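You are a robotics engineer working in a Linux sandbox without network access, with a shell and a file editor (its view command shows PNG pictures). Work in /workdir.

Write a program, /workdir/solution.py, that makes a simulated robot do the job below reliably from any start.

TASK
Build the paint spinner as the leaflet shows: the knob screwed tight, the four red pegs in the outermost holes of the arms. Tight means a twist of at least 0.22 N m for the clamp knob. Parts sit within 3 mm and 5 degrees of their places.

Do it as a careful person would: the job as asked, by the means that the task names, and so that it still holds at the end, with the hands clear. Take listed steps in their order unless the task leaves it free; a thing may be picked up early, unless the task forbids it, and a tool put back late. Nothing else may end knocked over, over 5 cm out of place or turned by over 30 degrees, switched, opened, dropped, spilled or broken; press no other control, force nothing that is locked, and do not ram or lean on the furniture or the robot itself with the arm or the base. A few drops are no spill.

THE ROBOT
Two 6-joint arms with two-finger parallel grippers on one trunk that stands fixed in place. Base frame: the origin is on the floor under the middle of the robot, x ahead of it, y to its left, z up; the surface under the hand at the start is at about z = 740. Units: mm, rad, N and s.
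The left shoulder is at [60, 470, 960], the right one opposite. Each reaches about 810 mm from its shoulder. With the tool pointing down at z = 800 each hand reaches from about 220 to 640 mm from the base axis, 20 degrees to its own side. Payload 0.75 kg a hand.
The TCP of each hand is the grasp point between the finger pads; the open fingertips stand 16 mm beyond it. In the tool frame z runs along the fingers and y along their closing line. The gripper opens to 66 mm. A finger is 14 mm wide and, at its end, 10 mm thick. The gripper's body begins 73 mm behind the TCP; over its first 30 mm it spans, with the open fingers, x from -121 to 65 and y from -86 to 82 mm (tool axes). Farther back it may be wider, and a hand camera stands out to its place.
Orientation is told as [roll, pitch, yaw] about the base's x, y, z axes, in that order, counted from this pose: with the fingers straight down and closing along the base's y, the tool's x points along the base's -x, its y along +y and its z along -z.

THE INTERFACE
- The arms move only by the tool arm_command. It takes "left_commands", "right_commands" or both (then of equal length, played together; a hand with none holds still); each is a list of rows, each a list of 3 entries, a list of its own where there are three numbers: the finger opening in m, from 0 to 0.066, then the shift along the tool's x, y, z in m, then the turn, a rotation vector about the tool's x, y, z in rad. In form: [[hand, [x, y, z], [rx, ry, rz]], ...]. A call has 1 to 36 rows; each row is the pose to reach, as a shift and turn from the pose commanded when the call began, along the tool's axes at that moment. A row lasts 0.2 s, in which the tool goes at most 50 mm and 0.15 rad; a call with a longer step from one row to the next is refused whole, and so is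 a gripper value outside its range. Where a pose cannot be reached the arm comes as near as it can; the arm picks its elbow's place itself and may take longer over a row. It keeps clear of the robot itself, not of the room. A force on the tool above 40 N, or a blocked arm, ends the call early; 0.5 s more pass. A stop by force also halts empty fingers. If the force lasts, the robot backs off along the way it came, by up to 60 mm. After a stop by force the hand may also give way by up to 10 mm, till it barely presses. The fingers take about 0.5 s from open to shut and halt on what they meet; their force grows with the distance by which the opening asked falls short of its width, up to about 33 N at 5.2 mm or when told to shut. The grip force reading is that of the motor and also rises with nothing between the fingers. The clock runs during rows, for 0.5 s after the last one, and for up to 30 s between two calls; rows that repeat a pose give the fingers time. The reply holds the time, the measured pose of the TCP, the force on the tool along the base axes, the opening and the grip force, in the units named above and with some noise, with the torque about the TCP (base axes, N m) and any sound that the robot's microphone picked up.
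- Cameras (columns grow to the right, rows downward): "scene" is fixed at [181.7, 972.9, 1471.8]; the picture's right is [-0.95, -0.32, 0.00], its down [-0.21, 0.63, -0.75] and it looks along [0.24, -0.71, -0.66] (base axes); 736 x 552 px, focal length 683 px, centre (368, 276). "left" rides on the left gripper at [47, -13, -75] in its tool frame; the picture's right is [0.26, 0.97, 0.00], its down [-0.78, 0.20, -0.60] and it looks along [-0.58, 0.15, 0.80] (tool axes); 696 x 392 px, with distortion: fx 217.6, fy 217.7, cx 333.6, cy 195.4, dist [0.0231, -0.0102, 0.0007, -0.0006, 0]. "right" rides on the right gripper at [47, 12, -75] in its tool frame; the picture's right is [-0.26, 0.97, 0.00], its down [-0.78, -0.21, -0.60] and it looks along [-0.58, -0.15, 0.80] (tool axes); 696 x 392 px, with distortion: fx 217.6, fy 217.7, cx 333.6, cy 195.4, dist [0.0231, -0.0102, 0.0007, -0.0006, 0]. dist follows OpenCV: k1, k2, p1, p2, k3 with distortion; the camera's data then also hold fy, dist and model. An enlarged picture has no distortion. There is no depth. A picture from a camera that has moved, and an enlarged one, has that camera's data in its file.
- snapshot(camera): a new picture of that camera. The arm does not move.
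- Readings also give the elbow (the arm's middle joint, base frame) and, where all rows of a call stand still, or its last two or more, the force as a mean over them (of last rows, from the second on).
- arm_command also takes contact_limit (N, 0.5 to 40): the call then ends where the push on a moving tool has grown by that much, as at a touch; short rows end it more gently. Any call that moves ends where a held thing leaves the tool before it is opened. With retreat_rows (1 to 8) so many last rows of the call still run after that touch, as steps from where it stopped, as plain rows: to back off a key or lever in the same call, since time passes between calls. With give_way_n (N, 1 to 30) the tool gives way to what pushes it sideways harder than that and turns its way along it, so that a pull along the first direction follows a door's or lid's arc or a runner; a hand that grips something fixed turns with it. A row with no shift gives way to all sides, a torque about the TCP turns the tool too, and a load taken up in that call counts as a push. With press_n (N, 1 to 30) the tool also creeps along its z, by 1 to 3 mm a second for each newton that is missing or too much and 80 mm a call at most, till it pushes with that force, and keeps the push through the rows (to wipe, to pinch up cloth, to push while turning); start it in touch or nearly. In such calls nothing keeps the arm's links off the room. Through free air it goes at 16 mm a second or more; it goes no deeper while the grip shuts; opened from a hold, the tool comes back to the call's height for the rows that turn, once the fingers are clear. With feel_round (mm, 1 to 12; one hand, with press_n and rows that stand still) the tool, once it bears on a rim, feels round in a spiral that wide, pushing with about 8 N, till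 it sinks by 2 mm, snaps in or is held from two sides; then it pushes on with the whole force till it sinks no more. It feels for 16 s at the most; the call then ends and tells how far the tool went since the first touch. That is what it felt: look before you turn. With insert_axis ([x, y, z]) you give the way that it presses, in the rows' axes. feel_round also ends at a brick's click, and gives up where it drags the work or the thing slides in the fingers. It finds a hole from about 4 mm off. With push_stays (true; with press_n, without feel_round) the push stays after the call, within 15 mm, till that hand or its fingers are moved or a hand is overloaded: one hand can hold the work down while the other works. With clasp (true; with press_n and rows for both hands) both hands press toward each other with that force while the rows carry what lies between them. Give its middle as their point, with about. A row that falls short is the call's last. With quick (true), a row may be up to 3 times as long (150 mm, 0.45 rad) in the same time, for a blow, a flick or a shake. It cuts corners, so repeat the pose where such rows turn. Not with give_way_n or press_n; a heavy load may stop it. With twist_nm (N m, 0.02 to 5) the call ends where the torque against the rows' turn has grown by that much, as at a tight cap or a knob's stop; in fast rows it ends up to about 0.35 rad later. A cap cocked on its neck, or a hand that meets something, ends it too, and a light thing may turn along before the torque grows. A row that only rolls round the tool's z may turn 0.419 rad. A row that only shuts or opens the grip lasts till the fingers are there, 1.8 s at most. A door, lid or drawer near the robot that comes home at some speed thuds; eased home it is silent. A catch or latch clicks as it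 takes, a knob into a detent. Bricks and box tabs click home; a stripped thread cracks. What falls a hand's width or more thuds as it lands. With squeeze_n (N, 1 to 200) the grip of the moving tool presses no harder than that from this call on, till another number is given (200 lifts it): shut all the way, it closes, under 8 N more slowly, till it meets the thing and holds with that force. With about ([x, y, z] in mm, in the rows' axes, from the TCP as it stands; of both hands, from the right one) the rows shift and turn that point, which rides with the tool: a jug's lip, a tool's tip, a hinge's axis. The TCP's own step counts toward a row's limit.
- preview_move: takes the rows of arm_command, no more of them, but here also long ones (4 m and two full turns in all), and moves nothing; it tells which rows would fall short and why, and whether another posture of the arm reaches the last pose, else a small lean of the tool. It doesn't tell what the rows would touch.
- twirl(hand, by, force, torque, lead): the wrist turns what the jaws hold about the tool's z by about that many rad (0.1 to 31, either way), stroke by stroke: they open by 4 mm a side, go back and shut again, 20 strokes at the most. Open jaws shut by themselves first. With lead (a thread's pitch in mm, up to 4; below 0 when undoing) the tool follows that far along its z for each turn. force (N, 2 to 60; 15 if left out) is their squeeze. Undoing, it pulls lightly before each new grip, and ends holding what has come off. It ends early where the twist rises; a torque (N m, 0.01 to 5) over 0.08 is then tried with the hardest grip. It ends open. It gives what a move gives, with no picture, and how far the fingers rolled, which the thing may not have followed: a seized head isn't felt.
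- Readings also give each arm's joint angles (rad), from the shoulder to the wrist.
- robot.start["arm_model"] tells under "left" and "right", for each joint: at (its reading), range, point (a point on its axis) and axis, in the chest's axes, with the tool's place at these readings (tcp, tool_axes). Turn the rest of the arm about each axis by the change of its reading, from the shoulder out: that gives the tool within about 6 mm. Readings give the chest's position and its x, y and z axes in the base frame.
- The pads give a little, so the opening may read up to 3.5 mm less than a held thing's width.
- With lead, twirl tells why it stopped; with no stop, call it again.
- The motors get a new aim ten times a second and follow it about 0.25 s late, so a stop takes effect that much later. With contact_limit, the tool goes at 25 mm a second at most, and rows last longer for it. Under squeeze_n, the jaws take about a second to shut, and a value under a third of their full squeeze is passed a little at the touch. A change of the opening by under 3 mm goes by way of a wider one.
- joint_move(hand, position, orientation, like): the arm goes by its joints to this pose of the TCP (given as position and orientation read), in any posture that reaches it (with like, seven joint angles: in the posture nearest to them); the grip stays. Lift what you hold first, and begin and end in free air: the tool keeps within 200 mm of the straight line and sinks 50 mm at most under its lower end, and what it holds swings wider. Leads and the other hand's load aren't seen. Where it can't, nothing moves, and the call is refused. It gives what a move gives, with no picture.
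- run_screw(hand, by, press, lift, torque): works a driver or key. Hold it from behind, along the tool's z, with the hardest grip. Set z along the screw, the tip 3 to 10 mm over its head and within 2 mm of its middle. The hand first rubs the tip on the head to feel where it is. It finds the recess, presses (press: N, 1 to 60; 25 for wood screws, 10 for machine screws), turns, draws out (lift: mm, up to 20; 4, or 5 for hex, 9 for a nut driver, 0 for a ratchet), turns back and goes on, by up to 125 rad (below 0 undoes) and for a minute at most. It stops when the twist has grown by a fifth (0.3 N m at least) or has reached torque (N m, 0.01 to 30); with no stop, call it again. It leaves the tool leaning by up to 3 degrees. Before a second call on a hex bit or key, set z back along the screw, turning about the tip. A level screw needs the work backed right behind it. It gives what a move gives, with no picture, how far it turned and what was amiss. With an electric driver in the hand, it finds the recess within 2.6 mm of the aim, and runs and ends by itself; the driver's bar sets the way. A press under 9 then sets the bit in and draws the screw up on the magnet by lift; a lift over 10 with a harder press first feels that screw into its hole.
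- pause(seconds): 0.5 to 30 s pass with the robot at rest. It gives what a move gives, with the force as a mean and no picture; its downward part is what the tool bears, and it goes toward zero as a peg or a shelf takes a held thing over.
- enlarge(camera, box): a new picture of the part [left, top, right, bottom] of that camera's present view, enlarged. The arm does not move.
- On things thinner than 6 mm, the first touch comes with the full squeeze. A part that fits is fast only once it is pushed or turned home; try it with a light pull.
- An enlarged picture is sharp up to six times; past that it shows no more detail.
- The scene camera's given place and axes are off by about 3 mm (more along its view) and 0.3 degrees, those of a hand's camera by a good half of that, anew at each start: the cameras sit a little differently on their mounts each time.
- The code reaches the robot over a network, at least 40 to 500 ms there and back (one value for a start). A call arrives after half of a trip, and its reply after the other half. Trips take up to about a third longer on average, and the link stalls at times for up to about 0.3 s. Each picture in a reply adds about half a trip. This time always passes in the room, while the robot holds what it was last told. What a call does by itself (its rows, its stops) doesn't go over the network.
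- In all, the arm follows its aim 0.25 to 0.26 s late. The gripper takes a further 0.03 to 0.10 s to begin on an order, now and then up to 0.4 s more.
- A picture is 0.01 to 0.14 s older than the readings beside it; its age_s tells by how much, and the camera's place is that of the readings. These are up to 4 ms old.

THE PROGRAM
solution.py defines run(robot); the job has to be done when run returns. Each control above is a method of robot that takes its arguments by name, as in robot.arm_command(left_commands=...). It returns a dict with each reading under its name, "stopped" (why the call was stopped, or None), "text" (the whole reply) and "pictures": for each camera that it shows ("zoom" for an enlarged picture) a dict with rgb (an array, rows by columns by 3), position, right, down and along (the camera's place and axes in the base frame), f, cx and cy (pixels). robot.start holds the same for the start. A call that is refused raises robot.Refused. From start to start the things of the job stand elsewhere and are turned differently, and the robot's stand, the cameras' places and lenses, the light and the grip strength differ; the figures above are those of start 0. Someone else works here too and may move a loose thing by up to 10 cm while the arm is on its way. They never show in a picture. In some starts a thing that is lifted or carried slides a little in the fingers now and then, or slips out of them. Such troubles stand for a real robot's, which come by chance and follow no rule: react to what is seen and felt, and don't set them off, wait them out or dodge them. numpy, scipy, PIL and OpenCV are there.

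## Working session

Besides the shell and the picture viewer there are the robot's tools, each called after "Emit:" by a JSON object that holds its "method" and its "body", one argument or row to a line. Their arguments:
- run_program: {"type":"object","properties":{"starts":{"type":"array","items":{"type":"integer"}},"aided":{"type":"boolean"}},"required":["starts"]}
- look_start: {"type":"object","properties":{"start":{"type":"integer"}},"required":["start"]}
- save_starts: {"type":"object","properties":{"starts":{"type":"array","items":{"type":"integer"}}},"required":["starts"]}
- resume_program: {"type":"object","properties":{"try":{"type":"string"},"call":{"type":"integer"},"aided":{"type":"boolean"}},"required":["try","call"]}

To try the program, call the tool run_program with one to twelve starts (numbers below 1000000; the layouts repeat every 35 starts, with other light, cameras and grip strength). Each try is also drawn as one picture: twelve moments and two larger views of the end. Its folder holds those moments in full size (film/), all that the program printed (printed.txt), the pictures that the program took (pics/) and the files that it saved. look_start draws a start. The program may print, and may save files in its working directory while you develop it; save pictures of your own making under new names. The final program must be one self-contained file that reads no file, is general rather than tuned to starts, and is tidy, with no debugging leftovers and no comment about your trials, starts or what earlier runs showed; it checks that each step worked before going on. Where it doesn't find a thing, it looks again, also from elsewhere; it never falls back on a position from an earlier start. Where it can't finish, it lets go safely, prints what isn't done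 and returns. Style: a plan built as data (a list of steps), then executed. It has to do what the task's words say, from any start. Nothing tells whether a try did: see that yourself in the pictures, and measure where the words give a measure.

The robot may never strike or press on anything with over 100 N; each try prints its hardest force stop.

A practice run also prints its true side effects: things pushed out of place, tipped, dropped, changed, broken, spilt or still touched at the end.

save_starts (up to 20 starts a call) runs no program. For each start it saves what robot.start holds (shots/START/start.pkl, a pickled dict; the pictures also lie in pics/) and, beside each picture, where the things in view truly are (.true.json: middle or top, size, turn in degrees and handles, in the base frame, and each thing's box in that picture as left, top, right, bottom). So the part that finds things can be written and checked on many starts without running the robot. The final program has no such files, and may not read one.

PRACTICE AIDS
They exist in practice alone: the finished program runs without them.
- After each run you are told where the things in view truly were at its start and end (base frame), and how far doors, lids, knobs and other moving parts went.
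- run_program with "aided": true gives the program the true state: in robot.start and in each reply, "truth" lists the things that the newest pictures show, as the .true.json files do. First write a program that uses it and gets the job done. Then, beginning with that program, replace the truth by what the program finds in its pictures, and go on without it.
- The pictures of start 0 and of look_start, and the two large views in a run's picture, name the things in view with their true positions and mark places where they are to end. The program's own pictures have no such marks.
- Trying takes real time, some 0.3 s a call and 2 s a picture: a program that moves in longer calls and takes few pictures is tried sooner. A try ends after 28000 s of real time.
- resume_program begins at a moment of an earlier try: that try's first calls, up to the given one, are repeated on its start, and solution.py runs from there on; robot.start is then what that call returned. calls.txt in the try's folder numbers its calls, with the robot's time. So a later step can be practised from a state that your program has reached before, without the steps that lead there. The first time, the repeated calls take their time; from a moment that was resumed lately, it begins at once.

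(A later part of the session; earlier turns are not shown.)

```bash
cd /workdir && cat src/j_planner.py src/k_bench.py
```

```text
# ---------------------------------------------------------------- choosing grips and places

LEANS = (0.0, 0.15, 0.3, 0.45, 0.58, 0.68, 0.76)
MOVE_COST = 1.5
HANDOVER = np.array([400.0, -35.0])


@dataclasses.dataclass(frozen=True)
class Grip:
    """Which arm holds a part, where along it, and how far the fingers lean about their closing line."""
    arm: Arm
    name: str
    along: float
    lean: float

    def on_part(self, roll=0.0):
        """The tool's pose in the part's axes."""
        hold = HOLDS[self.name]
        height = max(hold.height, 2 + 3.5 * np.cos(self.lean) + 5.4 * abs(np.sin(self.lean)) + 18 * abs(roll))
        return upright(self.along, hold.across, height) @ pose(rot((roll, 0, 0))) @ tool_pose((0, 0, 0), 0, self.lean) @ pose(p=-PAD)

    @property
    def opening(self):
        return min(HOLDS[self.name].width + 18, WIDE_OPEN)

    @property
    def cost(self):
        return (self.lean / 0.65) ** 2 + max(0.0, abs(self.along) - 30) / 35


@dataclasses.dataclass
class Reach:
    """A way to have a hand on a part that stands at T, with the loose things that are in its way."""
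    cost: float = np.inf
    grip: Grip = None
    T: np.ndarray = None
    tool: np.ndarray = None
    blockers: tuple = ()


def grips(name, arms):
    leans = sorted({way * lean for lean in LEANS for way in (-1, 1) if way * lean > -0.4 or len(HOLDS[name].along) > 1})
    return [Grip(arm, name, along, lean) for arm in arms for along in HOLDS[name].along for lean in leans]


def symmetry(name):
    """The turn after which a part can be gripped in the same way; 0 if any will do."""
    return np.pi if len(HOLDS[name].along) > 1 else 0.0


def hand_points(arm, tool, opening):
    return apply(tool, hand_shape(arm.sign, round(opening)).skin)


def crowding(points, things):
    """The cost of being at these points among the things, and the loose ones that would have to go."""
    if points[:, 2].min() < TABLE_Z + 0.5:
        return np.inf, ()
    cost, blockers = 0.0, ()
    for thing in things:
        room = thing.gap(points)
        if thing.name == "board":
            cost += np.inf if room < -1 else 0.0
        elif room < 2.5:
            cost, blockers = cost + (2 * MOVE_COST if thing.loose else np.inf), blockers + (thing,)
        else:
            cost += max(0.0, 1 - room / 14) ** 2
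    return cost, blockers


def cheapest(T, offers, things, picking=False, way=None):
    """The cheapest way to have a hand on a part at T, and to draw it along a way if there is one;
    offers gives the grips and what each costs otherwise."""
    ways, shifts = [], [np.zeros(3)] if way is None else np.outer(steps(0, 1, 0.25), way)
    for grip, cost in offers.items():
        period = symmetry(grip.name)
        for roll in (0.0, -0.12, 0.12, -0.24, 0.24) if period and picking else (0.0,):
            on_part = grip.on_part(roll)
            for yaw in np.arange(0, 2 * np.pi - 0.01, period or np.pi / 12):
                tool = T @ pose(rot_z(yaw)) @ on_part
                strain = max(grip.arm.strain(shifted(tool, shift)) for shift in shifts)
                ways.append(Reach(cost + 10 * abs(roll) + strain, grip, T, tool))
    best = Reach()
    for reach in sorted(ways, key=lambda reach: reach.cost):
        if reach.cost >= best.cost:
            break
        points = hand_points(reach.grip.arm, reach.tool, reach.grip.opening)
        cost, reach.blockers = crowding(np.vstack([points + shift for shift in shifts] + [points[::3] + 25 * UP]), things)
        reach.cost += cost
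        best = min(best, reach, key=lambda reach: reach.cost)
    return best


def any_grip(name, arms):
    return {grip: grip.cost for grip in grips(name, arms)}


def seatings(name, goals, arms, things):
    """For each grip that can hold a part steadily at one of its goals, the best way to do so."""
    found = {}
    for grip in grips(name, arms):
        best = min((cheapest(goal, {grip: 1.7 * grip.cost}, things) for goal in goals), key=lambda way: way.cost)
        if best.cost < 4:
            found[grip] = best
    return found


def free_spots(thing, board, clouds):
    """Poses in which a part can stand on the board, clear of the clouds of points, and the room round each."""
    period = symmetry(thing.name)
    grid = itertools.product(steps(-165, 165, 22), steps(-435, 435, 22), np.arange(0, period, np.pi / 12) if period else [0])
    spots = np.array([board.T @ upright(x, y, 0, yaw) for x, y, yaw in grid])
    half = thing.shape.skin[:, 1].max()
    spine = np.outer(steps(-95, 95, 20) if period else [0.0], (1, 0, 0))
    points = np.einsum("nab,kb->nka", spots[:, :3, :3], spine) + spots[:, None, :3, 3]
    room = np.min([plan_gap(points, cloud).min(1) for cloud in clouds], axis=0) - half
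    middle = points[:, abs(spine[:, 0]) < 55]
    good = (room > 12) & (plan_gap(middle, board.skin).max(1) < -min(half + 12, 45))
    return spots[good], room[good]


def stopover(thing, onward, arms, things, coming=(), keep_out=(), shun=None, held=None):
    """The cheapest way to pick a part up and stand it where one of the onward grips can take it,
    also when the coming things are there."""
    board = next(other for other in things if other.name == "board")
    spots, room = free_spots(thing, board, [other.skin for other in [*things, *coming] if other is not board] + [*keep_out])
    xy = spots[:, :2, 3]
    guess = np.maximum(0, 1 - room / 50) + np.linalg.norm(xy - thing.at[:2], axis=1) / 600
    if shun is not None:
        guess += 1.5 * np.maximum(0, 1 - np.linalg.norm(xy - shun, axis=1) / 200)

    def stretch(arm, lean):
        return (np.maximum(0, np.linalg.norm(xy - SHOULDER[arm.side][:2], axis=1) - 200 * np.sin(lean) - 560) / 25) ** 2

    later = np.min([cost + stretch(grip.arm, abs(grip.lean)) for grip, cost in onward.items()], axis=0)
    best = (np.inf, Reach(), Reach())
    for pick in [Reach(0.0, held)] if held else [cheapest(thing.T, any_grip(thing.name, [arm]), things, True) for arm in arms]:
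        if pick.grip:
            bound = pick.cost + guess + later + stretch(pick.grip.arm, abs(pick.grip.lean))
            tried = 0
            for k in np.argsort(bound):
                if bound[k] > best[0] - 0.15 or tried > (12 if best[0] < np.inf else 60):
                    break
                put = cheapest(spots[k], {pick.grip: 0.0}, things)
                if put.grip and not put.blockers:
                    tried += 1
                    cost = pick.cost + guess[k] + put.cost + cheapest(spots[k], onward, [*things, *coming]).cost
                    best = min(best, (cost, pick, put), key=lambda option: option[0])
    return best


def choose_site(foot, builder, things):
    """Where the foot should stand for the work, and the loose things in the way of getting it there."""
    board = next(other for other in things if other.name == "board")
    grid = [(x, y, 0) for x in steps(-110, 110, 15) for y in steps(-380, 380, 15)]
    sites = np.vstack([foot.at, apply(board.T, grid)])
    slide = np.linalg.norm(sites - foot.at, axis=1)
    near, far = (np.linalg.norm(sites[:, :2] - SHOULDER[arm.side][:2], axis=1) for arm in (builder, builder.partner))
    cost = (0.8 * (slide > 0) + slide / 400 + (np.maximum(0, near - 520) / 45) ** 2 + (np.maximum(0, far - 770) / 45) ** 2
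            + (np.maximum(0, 240 - np.linalg.norm(sites[:, :2] - HANDOVER * (1, builder.sign), axis=1)) / 45) ** 2)
    track = foot.at + np.linspace(0, 1, 12)[:, None, None] * (sites - foot.at)
    in_way = {}
    for thing in things:
        if thing is not board:
            in_way[thing] = (plan_gap(track, thing.skin).min(0) < 76) & (slide > 0)
            if thing.name != "bowl":
                in_way[thing] |= plan_gap(sites, thing.skin) < (150 if thing.loose else 140)
            cost += np.where(in_way[thing], 0.6 * MOVE_COST if thing.loose else np.inf, 0)
    best = cost.argmin()
    return upright(*sites[best][:2], foot.at[2]), [thing for thing in in_way if in_way[thing][best]]


# ---------------------------------------------------------------- looking and moving about

CONTENTS = ("board", "holder", "foot", "bowl", "blue arm", "orange arm", "hub", "knob", "bearing") + 4 * ("peg",)
ROTOR = ("hub", "blue arm", "orange arm", "knob", "peg")
LEAFLET_ON_BOARD = pose(rot_y(-0.941), (200, -3, -6))
# Tool poses (x, y, z, yaw, lean) from which the bench is first pictured.
SURVEY = {
    "left": [(300, 560, 1000, 0, 0.15), (420, 520, 1000, 0, 0.5), (400, 250, 980, -0.2, 0.5), (280, 250, 1000, 0.5, 0.1),
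             (300, 60, 960, -0.9, 0.1), (430, 90, 960, -0.5, 0.45), (400, 200, 940, -1.7, 0), (520, 260, 940, -2.6, -0.3)],
    "right": [(290, -350, 1000, 0, 0.15), (430, -330, 1000, -0.2, 0.5), (480, -250, 950, -1.0, 0.1),
              (290, -170, 1000, -0.3, 0.15), (430, -90, 960, 0.4, 0.5), (300, -60, 960, 0.9, 0.1), (420, -220, 940, 1.7, 0),
              (580, -230, 930, 2.7, -0.4)],
}
SEEN = 0.45


class Bench:
    """The two arms, what is known of the things before them, and the part in hand."""

    def __init__(self, robot):
        self.robot = robot
        self.arms = left, right = Arm(robot, "left"), Arm(robot, "right")
        left.partner, right.partner = right, left
        self.things = []
        self.held = self.grip = self.in_hand = None

    def named(self, name):
        return next(thing for thing in self.things if thing.name == name)

    def but(self, *these):
        return [thing for thing in self.things if thing not in these]

    def travel(self, arm, goal, alone=True):
        """Takes a hand up, over the things and down to goal; the other one first gets out of its way."""
        if alone:
            self.park(arm.partner)
        load, speed = hand_shape(arm.sign, round(arm.width)).skin[::3], 35.0
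        if self.held and self.grip.arm is arm:
            load, speed = np.vstack([load, apply(self.in_hand, self.held.shape.skin)]), 15.0
        start, leaflet = arm.T, [thing for thing in self.things if thing.name == "leaflet"]
        swept = np.vstack([apply(T, load[::5]) for T in [start] + arm.line(start, goal, 45)])
        top = max([BOARD_Z + 45] + [thing.skin[:, 2].max() for thing in self.but(self.held, *leaflet)
                                    if plan_gap(swept, thing.skin).min() < 40])
        drop = max(T[2, 3] - apply(T, load)[:, 2].min() for T in [start] + arm.line(start, goal, 45))
        up, over = (shifted(T, max(0.0, top + 18 + drop - T[2, 3]) * UP) for T in (start, goal))
        for back in (0, 50, 100, 150):
            stops = [start, up] + [shifted(T, (-back, 0, 0)) for T in (up, over) if back] + [over, goal]
            legs = [arm.line(a, b, speed) for a, b in zip(stops, stops[1:])]
            if all(thing.gap(apply(T, load)) > 6 for thing in leaflet for leg in legs[1:-1] for T in leg[:-1]):
                break
        arm.follow(sum(legs, []))

    def park(self, arm):
        rest = tool_pose((260, arm.sign * 520, 1030))
        if norm(arm.T[:3, 3] - rest[:3, 3]) > 40:
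            self.travel(arm, rest, alone=False)

    def snapshot(self, arm):
        return View(self.robot.snapshot(camera=arm.side)["pictures"][arm.side], arm)

    def closeup(self, arm, centres, radius):
        """An enlarged picture of the surroundings of some points."""
        lens = self.robot.start["pictures"][arm.side]
        size = np.array(lens["rgb"].shape[1::-1])
        local = apply(inv(arm.T @ arm.mount), centres).reshape(-1, 3)
        pixels, span = local[:, :2] / local[:, 2:] * lens["f"] + (lens["cx"], lens["cy"]), radius / local[:, 2:] * lens["f"]
        low, high = np.clip((pixels - span).min(0), 0, size), np.clip((pixels + span).max(0), 0, size)
        half = size / 2 * np.clip(((high - low) / size).max(), 1 / 6, 1)
        middle = np.clip((low + high) / 2, half, size - half)
        box = [int(x) for x in np.r_[middle - half, middle + half]]
        return View(self.robot.enlarge(camera=arm.side, box=box)["pictures"]["zoom"], arm)

    def screens(self, thing):
        """The things that may hide some of this one."""
        return [(other.shape, other.T) for other in self.but(thing, self.held) if other.name not in ("board", "leaflet")
                and norm(other.at - thing.at) < other.shape.size + thing.shape.size + 120]

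    def stances(self, thing):
        """How a thing may stand at its place, on the board, on the table or across the edge: poses and spreads."""
        T = upright(*thing.at[:2], BOARD_Z, heading(thing.T[:3, 0]))
        flat, found = (6, 6, 1.5, 0.008, 0.008, 0.15), []
        if thing.name == "board":
            return [(T, flat)]
        board = self.named("board")
        local = apply(inv(board.T), T[:3, 3])
        beyond = abs(local[:2]) - board.shape.skin[:, :2].max(0)
        out, past = board.T[:3, beyond.argmax()] * np.sign(local[beyond.argmax()]), beyond.max()
        extent = (thing.shape.skin[thing.shape.skin[:, 2] < 2] @ T[:3, :3].T @ out).max()
        if past < 4:
            found.append((T, flat))
        if -4 < past < extent + 2 and extent > 10:
            edge = pose(p=T[:3, 3] - past * out)
            tilt = np.arcsin((BOARD_Z - TABLE_Z) / (max(past, 0) + extent))
            found.append((edge @ pose(rot(tilt * np.cross(UP, out))) @ inv(edge) @ T, (6, 6, 2.5, 0.06, 0.06, 0.15)))
        if past > min(extent - 4, 15):
            found.append((shifted(T, (TABLE_Z - BOARD_Z) * UP), flat))
        return found

    def fit_standing(self, thing, views, reach):
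        """Fits a thing that stands near where it is thought to be; gives its pose and the support for it."""
        period = KINDS[thing.name].period
        turn = 0.0 if not period else period / 2 if period < 2 else min(0.07, reach / thing.shape.radius)
        return max((fit(views, thing.shape, T, spread, self.screens(thing), reach, turn) for T, spread in self.stances(thing)),
                   key=lambda found: found[1])

    def search(self, thing, views, guesses):
        """Of the guesses, the one that fits best and is no other thing: its merit and its pose."""
        best = (0.0, guesses[0][1])
        for score, T in guesses:
            trial = Thing(thing.name, T)
            near = [view for view in views if view.shows(apply(T, [(0, 0, KINDS[thing.name].level)]), 5)[0]]
            near = sorted(views if thing.shape.size > 200 else near, key=lambda view: -norm(view.eye - trial.at))
            if near and score > best[0]:
                trial.T, support = self.fit_standing(trial, near if thing.shape.size > 200 else near[-4:], 6)
                if all(other.gap(trial.skin) > -3 for other in self.but(thing) if other.name not in ("board", "leaflet")):
                    best = max(best, (score * support, trial.T), key=lambda found: found[0])
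        return best

    def lookout(self, point, before):
        """Pictures a point from close by and above, from another side than the views before."""
        options = []
        for arm, yaw, lean in itertools.product(self.arms, np.arange(12) * np.pi / 6, (-0.55, -0.3, 0.0, 0.3, 0.5)):
            T = tool_pose((0, 0, 0), yaw, lean)
            T = shifted(T, point - apply(T, (-20, 0, 180)))
            T[2, 3] = max(T[2, 3], 915)
            eye = apply(T, arm.mount[:3, 3])
            same = sum(np.exp(-norm(eye - view.eye) / 70) for view in before)
            options.append((0.3 * arm.strain(T) + (angle(eye - point, UP) / 0.6) ** 2 + 3 * same, arm, T))
        for cost, arm, T in sorted(options, key=lambda option: option[0]):
            if cost < np.inf and crowding(hand_points(arm, T, WIDE_OPEN), self.things)[0] < 0.1:
                self.travel(arm, T)
                arm.fingers(WIDE_OPEN)
                return [self.snapshot(arm)]
        return []

    def find(self, thing):
        """Looks for a thing round its last place, from two sides, and then all over the bench."""
        grid = [np.array([x, y, BOARD_Z]) for x in (320, 470, 620) for y in steps(-400, 680, 180)]
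        last, views = np.r_[thing.at[:2], BOARD_Z], []
        for point in [last, last] + sorted(grid, key=lambda point: norm(point - last)):
            views = views[-2:] + self.lookout(point, views)
            reach = 130 + thing.shape.radius
            area = (*(point[:2] - reach), *(point[:2] + reach))
            merit, T = self.search(thing, views, candidates(views, thing.name, area, 5))
            if merit > SEEN:
                thing.T = T
                return
        raise Trouble(f"the {thing.name} is nowhere to be seen")

    def survey(self):
        """Pictures the bench, calibrates the hands and finds everything."""
        views = []
        for arm in self.arms:
            self.park(arm)
        for shift in (0, 35, -35):
            for arm in self.arms:
                for x, y, z, yaw, lean in SURVEY[arm.side]:
                    arm.move(tool_pose((x - abs(shift), y + shift, z), yaw + shift / 150, lean), 35)
                    views.append(self.snapshot(arm))
                self.park(arm)
            if calibrate(self.arms, views):
                break
        else:
            raise Trouble("the hands' pictures do not agree")
        self.things, missing = [], []
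        guesses = {name: candidates(views, name, BENCH, CONTENTS.count(name) + 3) for name in set(CONTENTS)}
        for name in CONTENTS:
            thing = Thing(name, np.eye(4), loose=name in HOLDS)
            merit, thing.T = self.search(thing, views, guesses[name])
            (self.things if merit > SEEN or name == "board" else missing).append(thing)
        leaflet = Thing("leaflet", self.named("board").T @ LEAFLET_ON_BOARD)
        T, support = fit(views, leaflet.shape, leaflet.T, (2, 12, 8, 0.02, 0.01, 0.02), reach=16)
        self.things.append(Thing("leaflet", T) if support > SEEN else leaflet)
        for thing in missing:
            self.find(thing)
            self.things.append(thing)
```

```bash
cd /workdir && cat src/l_hands.py src/m_builder.py
```

```text
# ---------------------------------------------------------------- taking and setting parts

STEADY = (4, 4, 1.5, 0.01, 0.01, 0.05)
LOOSE = (3, 3, 3, 0.06, 0.06, 0.1)
IN_FINGERS = (2, 1, 1.5, 0.006, 0.04, 0.006)
BY_THE_RIM = (2, 0.7, 2, 0.02, 0.04, 0.02)
ON_ITS_SEAT = (0.5, 0.5, 4, 0.02, 0.02, 0.1)
# Ways in which a part may have moved in the fingers: a swivel and a slide toward the tips.
SLIPS = [(0, 0), (0, 4), (0, -4), (0.2, 0), (-0.2, 0), (0, 8), (0, -8), (0.45, 0), (-0.45, 0)]


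def first_of(measured, assumed):
    return assumed if measured is None else measured


def sits(T, target):
    """Whether a part at T is in its place, as far as pictures tell."""
    off = inv(target) @ T
    return norm(off[:2, 3]) < 2.5 and abs(off[2, 3]) < 2.8 and angle(off[:3, 2], UP) < 0.08


class Hands(Bench):
    """Takes one part at a time, keeps track of it in the fingers and sets it down."""

    def review(self, arm, near):
        """Checks that the loose things round a point are still there; tells which have moved."""
        view, moved = self.snapshot(arm), []
        if self.held:
            view.screens = [(self.held.shape, view.tool @ self.in_hand)]
        for thing in self.but(self.held):
            if thing.loose and norm(thing.at - near) < 150 + thing.shape.radius:
                shown, whole = (len(outline(v, thing.shape, thing.T, others)[0])
                                for v, others in ((view, self.screens(thing)), (view.unmasked(), ())))
                if shown > 0.5 * whole and fit([view], thing.shape, thing.T, STEADY, self.screens(thing), 5)[1] < 0.4:
                    reach = 120 + thing.shape.radius
                    area = (*(thing.at[:2] - reach), *(thing.at[:2] + reach))
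                    merit, T = self.search(thing, [view], candidates([view], thing.name, area, 4))
                    if merit > SEEN and norm(T[:3, 3] - thing.at) > 6:
                        thing.T, moved = T, moved + [thing]
        return moved

    def take(self, thing, reach):
        """Looks at a part from close by and grips it."""
        arm, grip, tool = reach.grip.arm, reach.grip, reach.tool
        on_part = inv(reach.T) @ tool
        self.travel(arm, shifted(tool, 75 * UP))
        arm.fingers(grip.opening)
        if self.review(arm, thing.at):
            raise Trouble("something has been moved")
        views = []
        for height in (45, 20):
            arm.move(shifted(tool, height * UP), 15)
            views.append(self.picture(arm, thing, apply(tool, PAD)))
            T, support = (self.fit_standing(thing, views, 8) if thing.at[2] < BOARD_Z + 10 else
                          fit(views, thing.shape, thing.T, LOOSE, self.screens(thing), 5))
            if support < SEEN:
                self.find(thing)
                raise Trouble(f"the {thing.name} was not where it had been")
            thing.T = T
            tool = turned_like(T, on_part, tool, symmetry(thing.name))
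        arm.settle(shifted(tool, 8 * UP), 1.5, 3)
        arm.settle(tool, 1.0, 3, 4)
        width = arm.fingers(0)
        self.held, self.grip, thing.loose = thing, grip, True
        self.in_hand = inv(turned_like(thing.T, grip.on_part(), tool, symmetry(thing.name))) @ thing.T
        if not self.gripping():
            self.let_go()
            raise Trouble(f"the fingers closed to {width:.0f} mm on the {thing.name}")

    def gripping(self):
        width = HOLDS[self.held.name].width
        return max(width - 4.5, 1.2) < self.grip.arm.width < width + 3

    def lift(self, height=20):
        arm = self.grip.arm
        arm.move(shifted(arm.T, height * UP), 5, free=False)

    def picture(self, arm, thing, point):
        """A closeup of a small thing, or of a big one round a point."""
        if thing.shape.radius < 30:
            return self.closeup(arm, thing.skin.mean(0), thing.shape.size / 2 + 22)
        return self.closeup(arm, point, 130 if thing.name == "bowl" else 70)

    def measure_held(self, view):
        """Finds how the held part sits in the fingers; it may have slid or swivelled between the pads."""
        thing, best = self.held, (None, 0.0)
        spread, reach, turn = (IN_FINGERS, 4, 0.0) if thing.name != "bowl" else (BY_THE_RIM, 2, 0.13)
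        for swivel, slide in SLIPS:
            in_hand = pose(rot_y(swivel), PAD + (0, 0, slide)) @ pose(p=-PAD) @ self.in_hand
            thing.T = view.tool @ in_hand
            T, support = fit([view], thing.shape, thing.T, spread, self.screens(thing), reach, turn, inv(in_hand) @ pose(p=PAD))
            best = (T, support) if support > best[1] + 0.05 else best
            if best[1] > 0.68:
                break
        if best[1] < SEEN or not self.gripping():
            raise Trouble(f"the {thing.name} is not seen in the fingers")
        thing.T, self.in_hand = best[0], inv(view.tool) @ best[0]
        view.screens = [(thing.shape, thing.T)]

    def lower(self, tool, free, push):
        """Lowers the hand in short steps to a pose and a little beyond, or till it bears on something.
        Above the height free nothing is in the way."""
        arm = self.grip.arm
        for height in steps(-push, arm.T[2, 3] - tool[2, 3], 3.0)[-2::-1]:
            arm.move(shifted(tool, height * UP), 3, free=height > free)
            if arm.T[2, 3] - tool[2, 3] - height > 2.5 and height < free:
                break

    def let_go(self):
        arm, thing = self.grip.arm, self.held
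        thing.T, self.held = arm.T @ self.in_hand, None
        arm.move(arm.T, 3, free=False)
        arm.fingers(self.grip.opening)
        arm.move(shifted(arm.T, 45 * UP), 8, free=False)

    def stand(self, reach):
        """Stands the held part on the board."""
        arm, thing = self.grip.arm, self.held
        self.travel(arm, shifted(reach.tool, 50 * UP))
        if self.review(arm, reach.T[:3, 3]):
            raise Trouble("something has been moved")
        arm.move(shifted(reach.tool, 15 * UP), 10)
        self.measure_held(self.held_picture())
        tool = turned_like(reach.T, inv(self.in_hand), reach.tool, symmetry(thing.name))
        arm.settle(shifted(tool, 6 * UP), 1.5, 2)
        self.lower(tool, 3, 3)
        self.let_go()
        T, support = self.fit_standing(thing, [self.picture(arm, thing, apply(tool, PAD))], 8)
        if support > SEEN:
            thing.T = T
        else:
            self.find(thing)

    def locate(self, seat, views, reach=5.0, turn=0.06):
        """Measures a seat by the part that carries it; gives its pose, or None if it is not seen.
        The spinner as a whole is taken to have shifted and turned as that part has."""
        parent, pivot = self.named(seat.on), pose(p=seat.at)
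        spins = parent.name in ROTOR
        spread = (4, 4, 1.2, 0.012, 0.012, 0.1) if spins else (4, 4, 1.0, 0.003, 0.003, 0.1)
        T, support = fit(views, SHAPES[seat.sight or seat.on], parent.T, spread, self.screens(parent), reach, turn * spins)
        if support < SEEN:
            return None
        axis, moved = pose(p=parent.at), np.r_[T[:2, 3] - parent.at[:2], 0]
        spin = axis @ pose(rot_z(rotvec(inv(parent.T) @ T)[2])) @ inv(axis)
        for thing in self.things:
            if thing.name in HOLDS and not thing.loose:
                thing.T = shifted(spin @ thing.T if thing.name in ROTOR else thing.T, moved)
        return T @ pivot

    def seat(self, seat, reach):
        """Lines the held part up over its seat by sight, lowers it on and lets go."""
        arm, thing, parent, tool = self.grip.arm, self.held, self.named(seat.on), reach.tool
        turn = pose((inv(parent.T) @ reach.T)[:3, :3])
        over = (seat.depth + 13) * UP
        for attempt in range(3):
            views = []
            if thing.name != "bowl":
                self.travel(arm, shifted(tool, over) @ pose(p=(-15, 38 * arm.sign, -30)))
                views = [self.closeup(arm, apply(parent.T, seat.at), 20 if seat.sight else 45)]
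                views[0].screens = [(thing.shape, arm.T @ self.in_hand)]
                target = self.locate(seat, views, 7, 0.8 if parent.name == "hub" else 0.15)
                if target is None:
                    raise Trouble(f"the {parent.name} is not seen")
                tool = turned_like(target @ turn, inv(self.in_hand), tool, symmetry(thing.name))
                arm.move(shifted(tool, over + 20 * UP), 12)
            else:
                self.travel(arm, shifted(tool, over + 20 * UP))
                self.measure_held(self.held_picture())
                target = parent.T @ pose(p=seat.at)
                tool = turned_like(target, inv(self.in_hand), tool, 0.0)
            for _ in range(3):
                arm.settle(shifted(tool, over), 1.5, 2, 6)
                view = self.held_picture()
                self.measure_held(view)
                target = first_of(self.locate(seat, views + [view], 2 if views else 6), target)
                before, tool = tool, turned_like(target @ turn, inv(self.in_hand), tool, symmetry(thing.name))
                if norm(tool[:3, 3] - before[:3, 3]) < 5:
                    break
            arm.settle(shifted(tool, (seat.depth + 3) * UP), 0.6, 4, 4)
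            self.lower(tool, seat.depth + 1, 1.5 if thing.name == "peg" else 3)
            view = self.held_picture()
            self.measure_held(view)
            target = first_of(self.locate(seat, [view], 3), target)
            if sits(thing.T, target):
                break
            self.lift(seat.depth + 8)
        else:
            raise Trouble(f"the {thing.name} does not go on")
        self.let_go()
        self.check_seated(arm, thing, seat, target)

    def held_picture(self):
        arm, thing = self.grip.arm, self.held
        if thing.name == "bowl":
            return self.closeup(arm, [apply(arm.T @ self.in_hand, 10 * UP), apply(arm.T, PAD)], 45)
        return self.closeup(arm, apply(arm.T @ self.in_hand, 10 * UP), 50 if symmetry(thing.name) else 36)

    def check_seated(self, arm, thing, seat, target):
        """Looks whether a part that was let go sits in its place, and notes it as a part of the spinner."""
        thing.loose, parent = True, self.named(seat.on)
        view = self.closeup(arm, target[:3, 3] + 10 * UP, 130 if thing.name == "bowl" else 50)
        target = first_of(self.locate(seat, [view]), target)
        guess = turned_like(target, np.eye(4), thing.T, 0.0)
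        T, support = fit([view], thing.shape, guess, ON_ITS_SEAT if thing.name != "bowl" else STEADY, self.screens(thing),
                         2, 0.8 if thing.name == "hub" else 0.0)
        if support < SEEN or not sits(T, target):
            raise Trouble(f"the {thing.name} is not in its place")
        thing.T, thing.loose = turned_like(parent.T @ pose(p=seat.at), np.eye(4), T, 0.0), False


# ---------------------------------------------------------------- the steps

TIGHT = 0.35
STROKE = 2.4


@dataclasses.dataclass(frozen=True)
class Seat:
    """A part's place: on which part and where in that one's axes, how far above it the two
    first meet, the ways it may be turned, and what is to be seen of that part if not all of it."""
    part: str
    on: str
    at: tuple
    depth: float
    yaws: tuple = (0.0,)
    sight: str = ""


class Builder(Hands):
    """The steps of the job.  One hand works on the spinner; the other passes it parts and holds the arms still."""

    def __init__(self, robot):
        super().__init__(robot)
        self.worker, self.coming, self.filled = None, [], {}

    def carry(self, thing, pick, put):
        self.take(thing, pick)
        self.lift()
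        self.stand(put)

    def put_aside(self, thing, keep_out, depth=0):
        """Moves a loose part out of the way, to where the working hand can take it later."""
        onward = {grip: cost for grip, cost in any_grip(thing.name, [self.worker]).items() if cost < 0.3}
        _, pick, put = stopover(thing, onward, self.arms, self.but(thing), [] if thing.name == "bowl" else self.coming,
                                keep_out, HANDOVER * (1, self.worker.sign))
        if not pick.grip or pick.blockers and depth > 1:
            raise Trouble(f"the {thing.name} cannot be put aside")
        if pick.blockers:
            self.clear_for(pick, keep_out, depth + 1)
            self.put_aside(thing, keep_out, depth + 1)
        else:
            self.carry(thing, pick, put)

    def clear_for(self, pick, keep_out=(), depth=0):
        for thing in pick.blockers:
            self.put_aside(thing, [*keep_out, hand_points(pick.grip.arm, pick.tool, pick.grip.opening)], depth)

    def make_room(self):
        """Has the foot stand where both hands reach it, with room round it for the bowl."""
        foot = self.named("foot")
        self.worker = min(self.arms, key=lambda arm: norm(SHOULDER[arm.side] - self.named("bowl").at))
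        site, blockers = choose_site(foot, self.worker, self.but(foot))
        self.coming = [Thing("bowl", shifted(site, 22 * UP))]
        fixed = [thing for thing in self.things if not thing.loose] + self.coming
        blockers += [thing for thing in self.but(foot, self.named("bowl"), *blockers)
                     if thing.loose and plan_gap(site[:3, 3], thing.skin) < 260
                     and cheapest(thing.T, any_grip(thing.name, self.arms), fixed, True).cost > 2.5]
        for thing in sorted(blockers, key=lambda thing: -thing.shape.size):
            self.put_aside(thing, [np.vstack([foot.skin, apply(site, foot.shape.skin)])])
        if norm(site[:2, 3] - foot.at[:2]) > 1:
            self.slide(foot, site[:3, 3])
        else:
            self.find(foot)
        if norm(site[:2, 3] - foot.at[:2]) > 15:
            raise Trouble("the foot is not where it should be")
        foot.T, foot.loose = upright(*foot.at[:2], BOARD_Z), False

    def slide(self, foot, site):
        """Draws the foot over the board by its boss."""
        way = np.r_[site[:2] - foot.at[:2], 0]
        pick = cheapest(foot.T, any_grip("foot", self.arms), self.but(foot), way=way)
        if not pick.grip:
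            raise Trouble("the foot is out of reach")
        self.clear_for(pick, [np.vstack([foot.skin, foot.skin + way])])
        self.take(foot, pick)
        arm = pick.grip.arm
        tool = shifted(arm.T, np.r_[site[:2] - foot.at[:2], 0])
        arm.move(tool, 8, free=False)
        arm.relax()
        self.let_go()
        foot.T, support = self.fit_standing(foot, [self.picture(arm, foot, foot.at)], 12)
        if support < SEEN:
            self.find(foot)

    def fit_part(self, seat):
        """Brings a part to its seat, by way of a free spot on the board if no one grip serves at both ends."""
        for _ in range(5):
            parent = self.named(seat.on)
            parts = [thing for thing in self.things if thing.name == seat.part and thing.loose]
            parts = [self.filled[seat]] if seat in self.filled else parts
            goals = [parent.T @ upright(*seat.at, yaw) for yaw in seat.yaws]
            ends = seatings(seat.part, goals, self.arms, self.but(parent, *parts))
            if not ends:
                raise Trouble(f"no hand reaches the place of the {seat.part}")
            offers = {grip: end.cost for grip, end in ends.items()}
            pick, thing = min(((cheapest(part.T, offers, self.but(part), True), part) for part in parts),
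                              key=lambda option: (option[0].cost, norm(option[1].at - parent.at)))
            cost, first, stop = np.inf, None, None
            if pick.cost > min(offers.values()) + MOVE_COST:
                cost, first, stop = stopover(thing, offers, self.arms, self.but(thing))
            if cost + MOVE_COST < pick.cost:
                pick = first
            if not pick.grip:
                raise Trouble(f"the {seat.part} is out of reach")
            if pick.blockers:
                self.clear_for(pick)
            elif pick is first:
                self.carry(thing, pick, stop)
            else:
                self.filled[seat] = thing
                self.take(thing, pick)
                self.lift()
                self.seat(seat, ends[pick.grip])
                self.coming = []
                return
        raise Trouble(f"the {seat.part} could not be brought to its place")

    def look_at_rotor(self):
        """Measures how the crossed arms stand; they turn freely."""
        arm, hub = self.worker, self.named("hub")
        self.travel(arm, self.over_knob(0.0, 135))
        arm.fingers(WIDE_OPEN)
        if self.locate(KNOB_HOME, [self.closeup(arm, hub.at + 40 * UP, 115)], turn=0.8) is None:
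            raise Trouble("the arms are not seen")

    def over_knob(self, roll, height):
        """The working hand straight over the hub, its wrist rolled by this much."""
        at = self.named("hub").at
        return tool_pose(at + height * UP, heading(at - SHOULDER[self.worker.side]) - roll)

    def brake_pose(self):
        """Where the other hand, astride the bowl's wall, stands in the way of the arms."""
        arm, bowl, options = self.worker.partner, self.named("bowl"), []
        home = heading(SHOULDER[arm.side] - bowl.at)
        for turn, way in itertools.product(np.arange(-0.6, 0.61, 0.075), (-1, 1)):
            tip = apply(bowl.T, 48 * UP) + 84 * rot_z(home + turn)[:, 0]
            T = tool_pose(tip, home + turn + np.pi, 0.67) @ pose(rot_z(way * np.pi / 2)) @ pose(p=(-2.5, -way * 33, -16))
            points = hand_points(arm, T, WIDE_OPEN)
            room = min(self.named(name).gap(points) for name in ("blue arm", "orange arm"))
            options.append((arm.strain(T) + turn ** 2 + (8 / max(room, 0.1)) ** 2 + (way == arm.sign), T, rot_z(home + turn)[:, 0]))
        cost, T, out = min(options, key=lambda option: option[0])
        if cost > 12:
            raise Trouble("the other hand cannot reach the arms")
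        return T, out

    def roll(self, by, step, sink=0.0, **options):
        """Rolls the working hand about its own axis; gives how far it went."""
        arm, count = self.worker, int(abs(by) / step) + 1
        before = arm.q[5]
        arm.send([[arm.opening / 1000, [0, 0, sink * s / 1000], [0, 0, by * s]] for s in np.arange(1, count + 1) / count], **options)
        return arm.q[5] - before

    def tighten(self):
        """Screws the knob home in strokes while the other hand stops the arms, then pulls it tight."""
        arm, helper, knob, hub = self.worker, self.worker.partner, self.named("knob"), self.named("hub")
        self.look_at_rotor()
        brake, out = self.brake_pose()
        first = float(np.clip(wrap(heading(hub.at - SHOULDER[arm.side]) - heading(-out)), -0.9, 0.9)) - STROKE / 2
        arm.move(self.over_knob(first, 110))
        self.locate(KNOB_HOME, [self.closeup(arm, knob.at, 60)])
        centre = self.over_knob(first, 66)
        arm.fingers(46)
        arm.settle(centre, speed=6)
        helper.fingers(WIDE_OPEN)
        self.travel(helper, shifted(brake, 90 * UP + 150 * out), alone=False)
        helper.move(shifted(brake, 90 * UP + 30 * out), 15)
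        helper.settle(shifted(brake, 40 * UP), tries=2)
        helper.settle(brake, 1.0, 3, 5)
        helper.relax()
        try:
            self.screw(centre, brake)
        finally:
            arm.fingers(50, squeeze_n=200)
            arm.move(shifted(arm.T, 60 * UP), 10, free=False)
            helper.move(shifted(brake, 60 * UP), 8, free=False)
            helper.move(shifted(brake, 90 * UP + 150 * out), 15)
        knob.T = self.named(KNOB_HOME.on).T @ pose(p=KNOB_HOME.at)
        self.look_at_rotor()
        arm.move(self.over_knob(0.0, 95), 15)
        self.check_seated(arm, knob, KNOB_HOME, knob.T)

    def screw(self, centre, brake):
        arm, helper = self.worker, self.worker.partner
        first = arm.joints(centre)[5]

        def regrip(squeeze):
            arm.fingers(46)
            self.roll(first - arm.q[5], 0.4)
            if norm(arm.T[:3, 3] - centre[:3, 3]) > 1.0:
                arm.settle(centre, tries=3)
                arm.relax()
            if abs(helper.T[2, 3] - brake[2, 3]) > 2:
                helper.aim([inverse(helper.side, shifted(helper.command, 0.5 * (brake[2, 3] - helper.T[2, 3]) * UP))] * 2)
            arm.fingers(0, squeeze_n=squeeze)
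            if abs(arm.width - 33) > 4:
                raise Trouble("the knob is not between the fingers")

        short = 0
        for stroke in range(26):
            regrip(15)
            sink = 3.0 if stroke < 2 else 0.0
            short = short + 1 if self.roll(STROKE, 0.25, sink, twist_nm=0.2) < 1.0 else 0
            if short == 2:
                break
        else:
            raise Trouble("the knob does not come home")
        for _ in range(4):
            regrip(200)
            slack = arm.reply[arm.side + "_moment"][2]
            turned = self.roll(1.0, 0.03, twist_nm=TIGHT)
            twist = abs(arm.reply[arm.side + "_moment"][2] - slack) if arm.stopped else 0.0
            self.roll(-min(turned, 0.2), 0.05)
            if twist > 0.8 * TIGHT:
                return
        raise Trouble("the knob does not get tight")

    def withdraw(self):
        for arm in self.arms:
            self.park(arm)

    def recover(self):
        """After trouble: frees the hands, so that the step can be tried again."""
        if self.held:
            thing, arm = self.held, self.grip.arm
            if self.gripping():
                self.lift(40)
                _, _, put = stopover(thing, any_grip(thing.name, self.arms), self.arms, self.but(thing), held=self.grip)
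                self.stand(put)
            else:
                self.held = None
                arm.fingers(WIDE_OPEN)
                thing.T, thing.loose = arm.T @ self.in_hand, True
                self.find(thing)


KNOB_HOME = Seat("knob", "orange arm", (0, 0, 12), 0)
PLAN = [
    ("find the parts", Builder.survey),
    ("stand the foot within reach", Builder.make_room),
    ("put the bowl on the foot", Builder.fit_part, Seat("bowl", "foot", (0, 0, 22), 14)),
    ("put the bearing on the spindle", Builder.fit_part, Seat("bearing", "foot", (0, 0, 36), 26, sight="spindle")),
    ("put the hub on the bearing", Builder.fit_part, Seat("hub", "foot", (0, 0, 40), 22, sight="spindle")),
    ("lay the blue arm on the hub", Builder.fit_part, Seat("blue arm", "hub", (0, 0, 30), 23, (0, np.pi / 2))),
    ("lay the orange arm across it", Builder.fit_part, Seat("orange arm", "blue arm", (0, 0, 0), 23, (np.pi / 2,))),
    ("set the knob on the stud", Builder.fit_part, Seat("knob", "orange arm", (0, 0, 19), 4)),
    ("screw the knob tight", Builder.tighten),
    *[(f"put a peg in an outermost hole of the {arm}", Builder.fit_part, Seat("peg", arm, (x, 0, 1), 11))
      for arm in ("blue arm", "orange arm") for x in (-92, 92)],
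    ("take the hands away", Builder.withdraw),
]


def run(robot):
    builder = Builder(robot)
    for number, (title, action, *details) in enumerate(PLAN):
        for attempt in range(4):
            try:
                builder.recover()
                action(builder, *details)
                break
            except Trouble as trouble:
                print(f"{title}: {trouble}")
        else:
            print("not done:", "; ".join(step[0] for step in PLAN[number:]))
            return
```

```bash
cd /workdir && cat dev/rec.py dev/trace.py dev/an.py build.py dev/tfit.py
```

```text
# ---- dev recorder; REPLAY=(folder, n) repeats the first n replies of that try (use with resume_program call=n)
import pickle as _pk, traceback as _tb, time as _time, os as _os
REPLAY=None
def _pack(r): return dict(r,pictures={c:dict(p,rgb=cv2.imencode('.png',p['rgb'],[cv2.IMWRITE_PNG_COMPRESSION,1])[1]) for c,p in (r.get('pictures') or {}).items()})
def _unpack(r): return dict(r,pictures={c:dict(p,rgb=cv2.imdecode(p['rgb'],1) if p['rgb'].ndim<3 else p['rgb']) for c,p in (r.get('pictures') or {}).items()})
def _read(path):
    f=open(path,'rb')
    while True:
        try: x=_pk.load(f)
        except EOFError: return
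        yield from (x if isinstance(x,list) else [x])
class Recorder:
    def __init__(s,robot):
        s.r=robot;s.Refused=robot.Refused;s.warned=False;s.start=robot.start;s.upto=0;s.t=0
        if REPLAY: s.old=_read(f'/workdir/runs/{REPLAY[0]}/log.pkl');s.upto=REPLAY[1];s.start=_unpack(next(s.old)[2])
        s.f=open('log.pkl','wb');_pk.dump(('start',{},_pack(s.start)),s.f);s.n=0;s.truth=s.start.get('truth')
    def __getattr__(s,name):
        def call(**kw):
            if s.n<s.upto:
                n,k,r=next(s.old);r=_unpack(r)
                if (n!=name or sorted(k)!=sorted(kw)) and not s.warned: s.warned=True;print('REPLAY MISMATCH at',s.n+1,n,name)
                for key in kw:
                    if key.endswith('_commands') and key in k: kw[key][:]=k[key]
                kw=k
            else: r=getattr(s.r,name)(**kw)
            s.n+=1;_pk.dump((name,kw,_pack(r)),s.f);s.t=r.get('time_s',s.t)
            if r.get('truth'): s.truth=r['truth']
            return r
        return call
    def save(s): s.f.close()


# ---- dev tracing
np.set_printoptions(precision=1,suppress=True,linewidth=200)
_T0=_time.time();_depth=[0];_R=[None];_FITS=[]
def _show(x):
    if isinstance(x,Thing): return '%s%s'%(x.name,x.at.round())
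    if isinstance(x,Reach): return '%s%d/%.2f(%.1f)@%s'%(x.grip.arm.side[0],x.grip.along,x.grip.lean,x.cost,x.T[:2,3].round()) if x.grip else 'NONE'
    if isinstance(x,Seat): return x.part+str(x.at)
    if isinstance(x,(float,np.floating)): return '%.2f'%x
    if isinstance(x,(bool,np.bool_,int)): return str(x)
    return ''
_OUT=[]
def _log(*a):
    if not _OUT: _OUT.append(open('trace.txt','w'))
    print('%4d %4.0f'%(_R[0].n,_R[0].t),' '*_depth[0],*a,file=_OUT[0],flush=True)
def _wrap(cls,name,after=None):
    f=getattr(cls,name)
    def g(self,*a,**k):
        if not after: _log(name,*[s for s in map(_show,a) if s])
        _depth[0]+=1
        try: r=f(self,*a,**k)
        except Trouble as e:
            if not getattr(e,'told',0): e.told=1;_log('TROUBLE',e)
            raise
        finally: _depth[0]-=1
        if after: _log(name,after(self,r,*a))
        return r
    setattr(cls,name,g)
def _truth(name,at):
    name=name.replace('spindle','foot');t=[t for t in (_R[0].truth or []) if name.split()[0] in t['name'] and ('holder' in t['name'])==(name=='holder')]
    if not t: return None
    return min(t,key=lambda t:norm(np.array(t['centre'][:2])-at[:2]))
def _err(name,T):
    t=_truth(name,T[:3,3])
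    if not t or name in('board','leaflet'): return ''
    c=apply(T,(0,0,SHAPES[name].skin[:,2].max()/2))
    return 'err%s t%.0f'%(c-t['centre'],t['tilt'])
_fit=fit
def fit(views,shape,guess,*a,**k):
    T,s=_fit(views,shape,guess,*a,**k);name=([n for n in SHAPES if SHAPES[n] is shape] or ['?'])[0]
    _FITS.append((_R[0].n,name,guess,T,s,[getattr(v,'n',0) for v in views]))
    if _VERB[0] and name!='?': _log('  fit',name,'%.2f'%s,'d',T[:3,3]-guess[:3,3],'tilt %.1f'%np.degrees(angle(T[:3,2],UP)),_err(name,T))
    return T,s
_VERB=[0];_vinit=View.__init__
def _vi(self,*a): _vinit(self,*a);self.n=_R[0].n
View.__init__=_vi
for _n in('find','take','stand','seat','put_aside','slide','fit_part','tighten','make_room','look_at_rotor','check_seated','screw'): _wrap(Builder,_n)
def _surveyed(s,r):
    _VERB[0]=1;_pk.dump([(a.offsets,a.flex,a.mount) for a in s.arms],open('calib.pkl','wb'))
    return 'cpu %.0f '%_time.process_time()+' '.join(map(_show,s.things))
_wrap(Builder,'survey',_surveyed)
_sits=sits
def sits(T,target):
    r=_sits(T,target);_log('sits',r,(inv(target)@T)[:3,3],'tilt %.1f'%np.degrees(angle(T[:3,2],target[:3,2])));return r
_wrap(Builder,'lower',lambda s,r,tool,*a:'off %s F %s w %.1f'%(s.grip.arm.T[:3,3]-tool[:3,3],s.grip.arm.force,s.grip.arm.width))
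_wrap(Builder,'roll',lambda s,r,by,*a:'%.2f of %.2f M %s z %.1f %s'%(r,by,s.worker.reply[s.worker.side+'_moment'][2],s.worker.T[2,3],(s.worker.stopped or '')[:20]))
PLAN=[(t,getattr(Builder,f.__name__),*a) for t,f,*a in PLAN]
_run=run
def run(robot):
    _R[0]=robot=Recorder(robot)
    try: _run(robot)
    except Exception: print(_tb.format_exc()[-900:]);_log(_tb.format_exc())
    finally: _log('END cpu %.0f real %.0f'%(_time.process_time(),_time.time()-_T0));robot.save();_pk.dump(_FITS,open('fits.pkl','wb'))
import sys;sys.path.insert(0,'/workdir/dev')
from sol import *
import pickle,os,time,glob
from tfit import draw,sheet
np.set_printoptions(precision=1,suppress=True,linewidth=200)
class R:pass
exec(open('/workdir/dev/rec.py').read())
class Run:
    def __init__(s,name):
        s.dir=d=glob.glob(f'/workdir/runs/{name}')[0];s.L=list(_read(d+'/log.pkl'));s.F=pickle.load(open(d+'/fits.pkl','rb')) if os.path.exists(d+'/fits.pkl') else []
        r=R();r.start=_unpack(s.L[0][2]);s.B=Builder(r);s.A={a.side:a for a in s.B.arms}
        if not os.path.exists(d+'/calib.pkl'):
            V=[s.view(i) for i in range(1,38) if s.L[i][0]=='snapshot'][:16];calibrate(s.B.arms,V);pickle.dump([(a.offsets,a.flex,a.mount) for a in s.B.arms],open(d+'/calib.pkl','wb'))
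        for a,c in zip(s.B.arms,pickle.load(open(d+'/calib.pkl','rb'))): a.offsets,a.flex,a.mount=c
    def at(s,i):
        j=max(k for k in range(i+1) if 'left_position' in s.L[k][2])
        for a in s.A.values(): a.read(s.L[j][2])
    def view(s,i):
        s.at(i);n,k,r=s.L[i];return View(list(_unpack(r)['pictures'].values())[0],s.A[k['camera']])
    def truth(s,i,name,at):
        t=[t for t in s.L[i][2].get('truth',[]) if name.split()[0] in t['name'] and ('holder' in t['name'])==(name=='holder') and ('board' in t['name'])==(name=='board')]
        return min(t,key=lambda t:norm(np.array(t['centre'])-at)) if t else None
    def fits(s,a,b,names=None,least=0):
        for n,name,g,T,q,v in s.F:
            if a<=n<=b and name in KINDS and (not names or name in names) and q>=least:
                c=apply(T,(0,0,SHAPES[name].skin[:,2].max()/2));t=s.truth(n,name,c)
                print(n,name,'%.2f'%q,'d',T[:3,3]-g[:3,3],'tilt %.1f'%np.degrees(angle(T[:3,2],UP)),*(['err',c-t['centre'],'t',t['tilt']] if t else []),len(v))
    def pic(s,i,name=None,k=-1,which=3,size=(696,392)):
        f=[x for x in s.F if x[0]==i and (name is None or x[1]==name)];f=[f[k]] if name else list({x[1]:x for x in sorted(f,key=lambda x:x[4])}.values())
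        im=draw(s.view(i),[(SHAPES[x[1]],x[which],()) for x in f],size);cv2.putText(im,str(i),(4,16),0,.55,(0,255,255),2);return im
#!/usr/bin/env python3
"""build.py [dev files...]: concatenates src/*.py (+ dev files) into solution.py; also writes dev/sol.py (src only) for imports"""
import sys,glob
s=''.join(open(f).read() for f in sorted(glob.glob('/workdir/src/*.py')))
open('/workdir/dev/sol.py','w').write(s)
open('/workdir/solution.py','w').write(s+''.join('\n'+open(f).read() for f in sys.argv[1:]))
compile(open('/workdir/solution.py').read(),'solution.py','exec')
import sys;sys.path.insert(0,'dev')
from sol import *
import pickle,time
from cal22 import CAL
np.set_printoptions(precision=2,suppress=True,linewidth=200)
class R:pass
def views(run,idx):
    L=pickle.load(open(f'/workdir/runs/{run}/log.pkl','rb'));r=R();r.start=pickle.load(open('/workdir/runs/011_start22/log.pkl','rb'))[0][2];A={h:Arm(r,h) for h in('left','right')};V={}
    for h,a in A.items(): a.offsets,a.flex,a.mount,_=[np.array(x) for x in CAL[h]]
    for i,(n,kw,rep) in enumerate(L):
        if 'left_position' in rep:
            for a in A.values(): a.read(rep)
        if i in idx: V[i]=View(list(rep['pictures'].values())[0],A[kw['camera']]);V[i].truth=rep['truth']
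    return V
def truth(v,name):
    p=apply(v.tool,(0,0,16));t=min([t for t in v.truth if name in t['name'] and 'holder' not in t['name']],key=lambda t:norm(np.array(t['centre'])-p))
    S={'left':np.array([-2.6,-2.5,0]),'right':np.array([-4.5,-2.9,0])}[v.arm.side]
    return shifted(upright(*t['centre'][:2],t['foot_top_z'][0],np.radians(t['yaw'])),S)
def draw(v,items,size=(696,392),box=None):
    im=v.rgb[...,::-1].copy()
    for sh,T,others in items:
        for u in outline(v,sh,T,others,6)[1]: cv2.circle(im,(int(round(u[0]*8)),int(round(u[1]*8))),8,(0,255,0),-1,cv2.LINE_AA,3)
    if box: im=im[box[1]:box[3],box[0]:box[2]]
    return cv2.resize(im,size,interpolation=cv2.INTER_AREA) if size else im
def sheet(ims,n=3):
    while len(ims)%n: ims.append(ims[0]*0)
    cv2.imwrite('/workdir/tmp/a.png',np.vstack([np.hstack(ims[i:i+n]) for i in range(0,len(ims),n)]))
CASES=[(5,'peg'),(22,'peg'),(39,'foot'),(76,'bearing'),(126,'hub'),(143,'hub'),(163,'hub'),(212,'blue arm'),(229,'blue arm'),(286,'knob'),(366,'knob'),(71,'bowl')]
if __name__=='__main__':
    V=views('019_start22',[c[0] for c in CASES]);ims=[]
    for i,n in CASES:
        v=V[i];T0=truth(v,n.split()[0]);t=time.time();T,s=fit([v],SHAPES[n],shifted(T0,(3,-4,0)),(6,6,3,.05,.05,.2),reach=10,turn=.8 if n=='hub' else .1 if 'arm' in n else 0)
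        D=inv(T0)@T;print(i,n,'sup %.2f'%s,T[:3,3]-T0[:3,3],np.degrees(rotvec(D)),'%.2fs'%(time.time()-t))
        c=int(np.clip(v.project(apply(T,(0,0,15)))[0],196,500));ims.append(draw(v,[(SHAPES[n],T,())],None,(c-196,0,c+196,392)))
    sheet(ims,4)
```

```bash
cd /workdir && cat runs/026_start4/trace.txt | head -60; ls -t tmp | head; ls -t /tmp/*.py 2>/dev/null | head
```

```text
a.png
p1.txt
p2.txt
t.py
o1
o2
calib4.pkl
calib22.pkl
match4.pkl
match22.pklcat: runs/026_start4/trace.txt: No such file or directory
```

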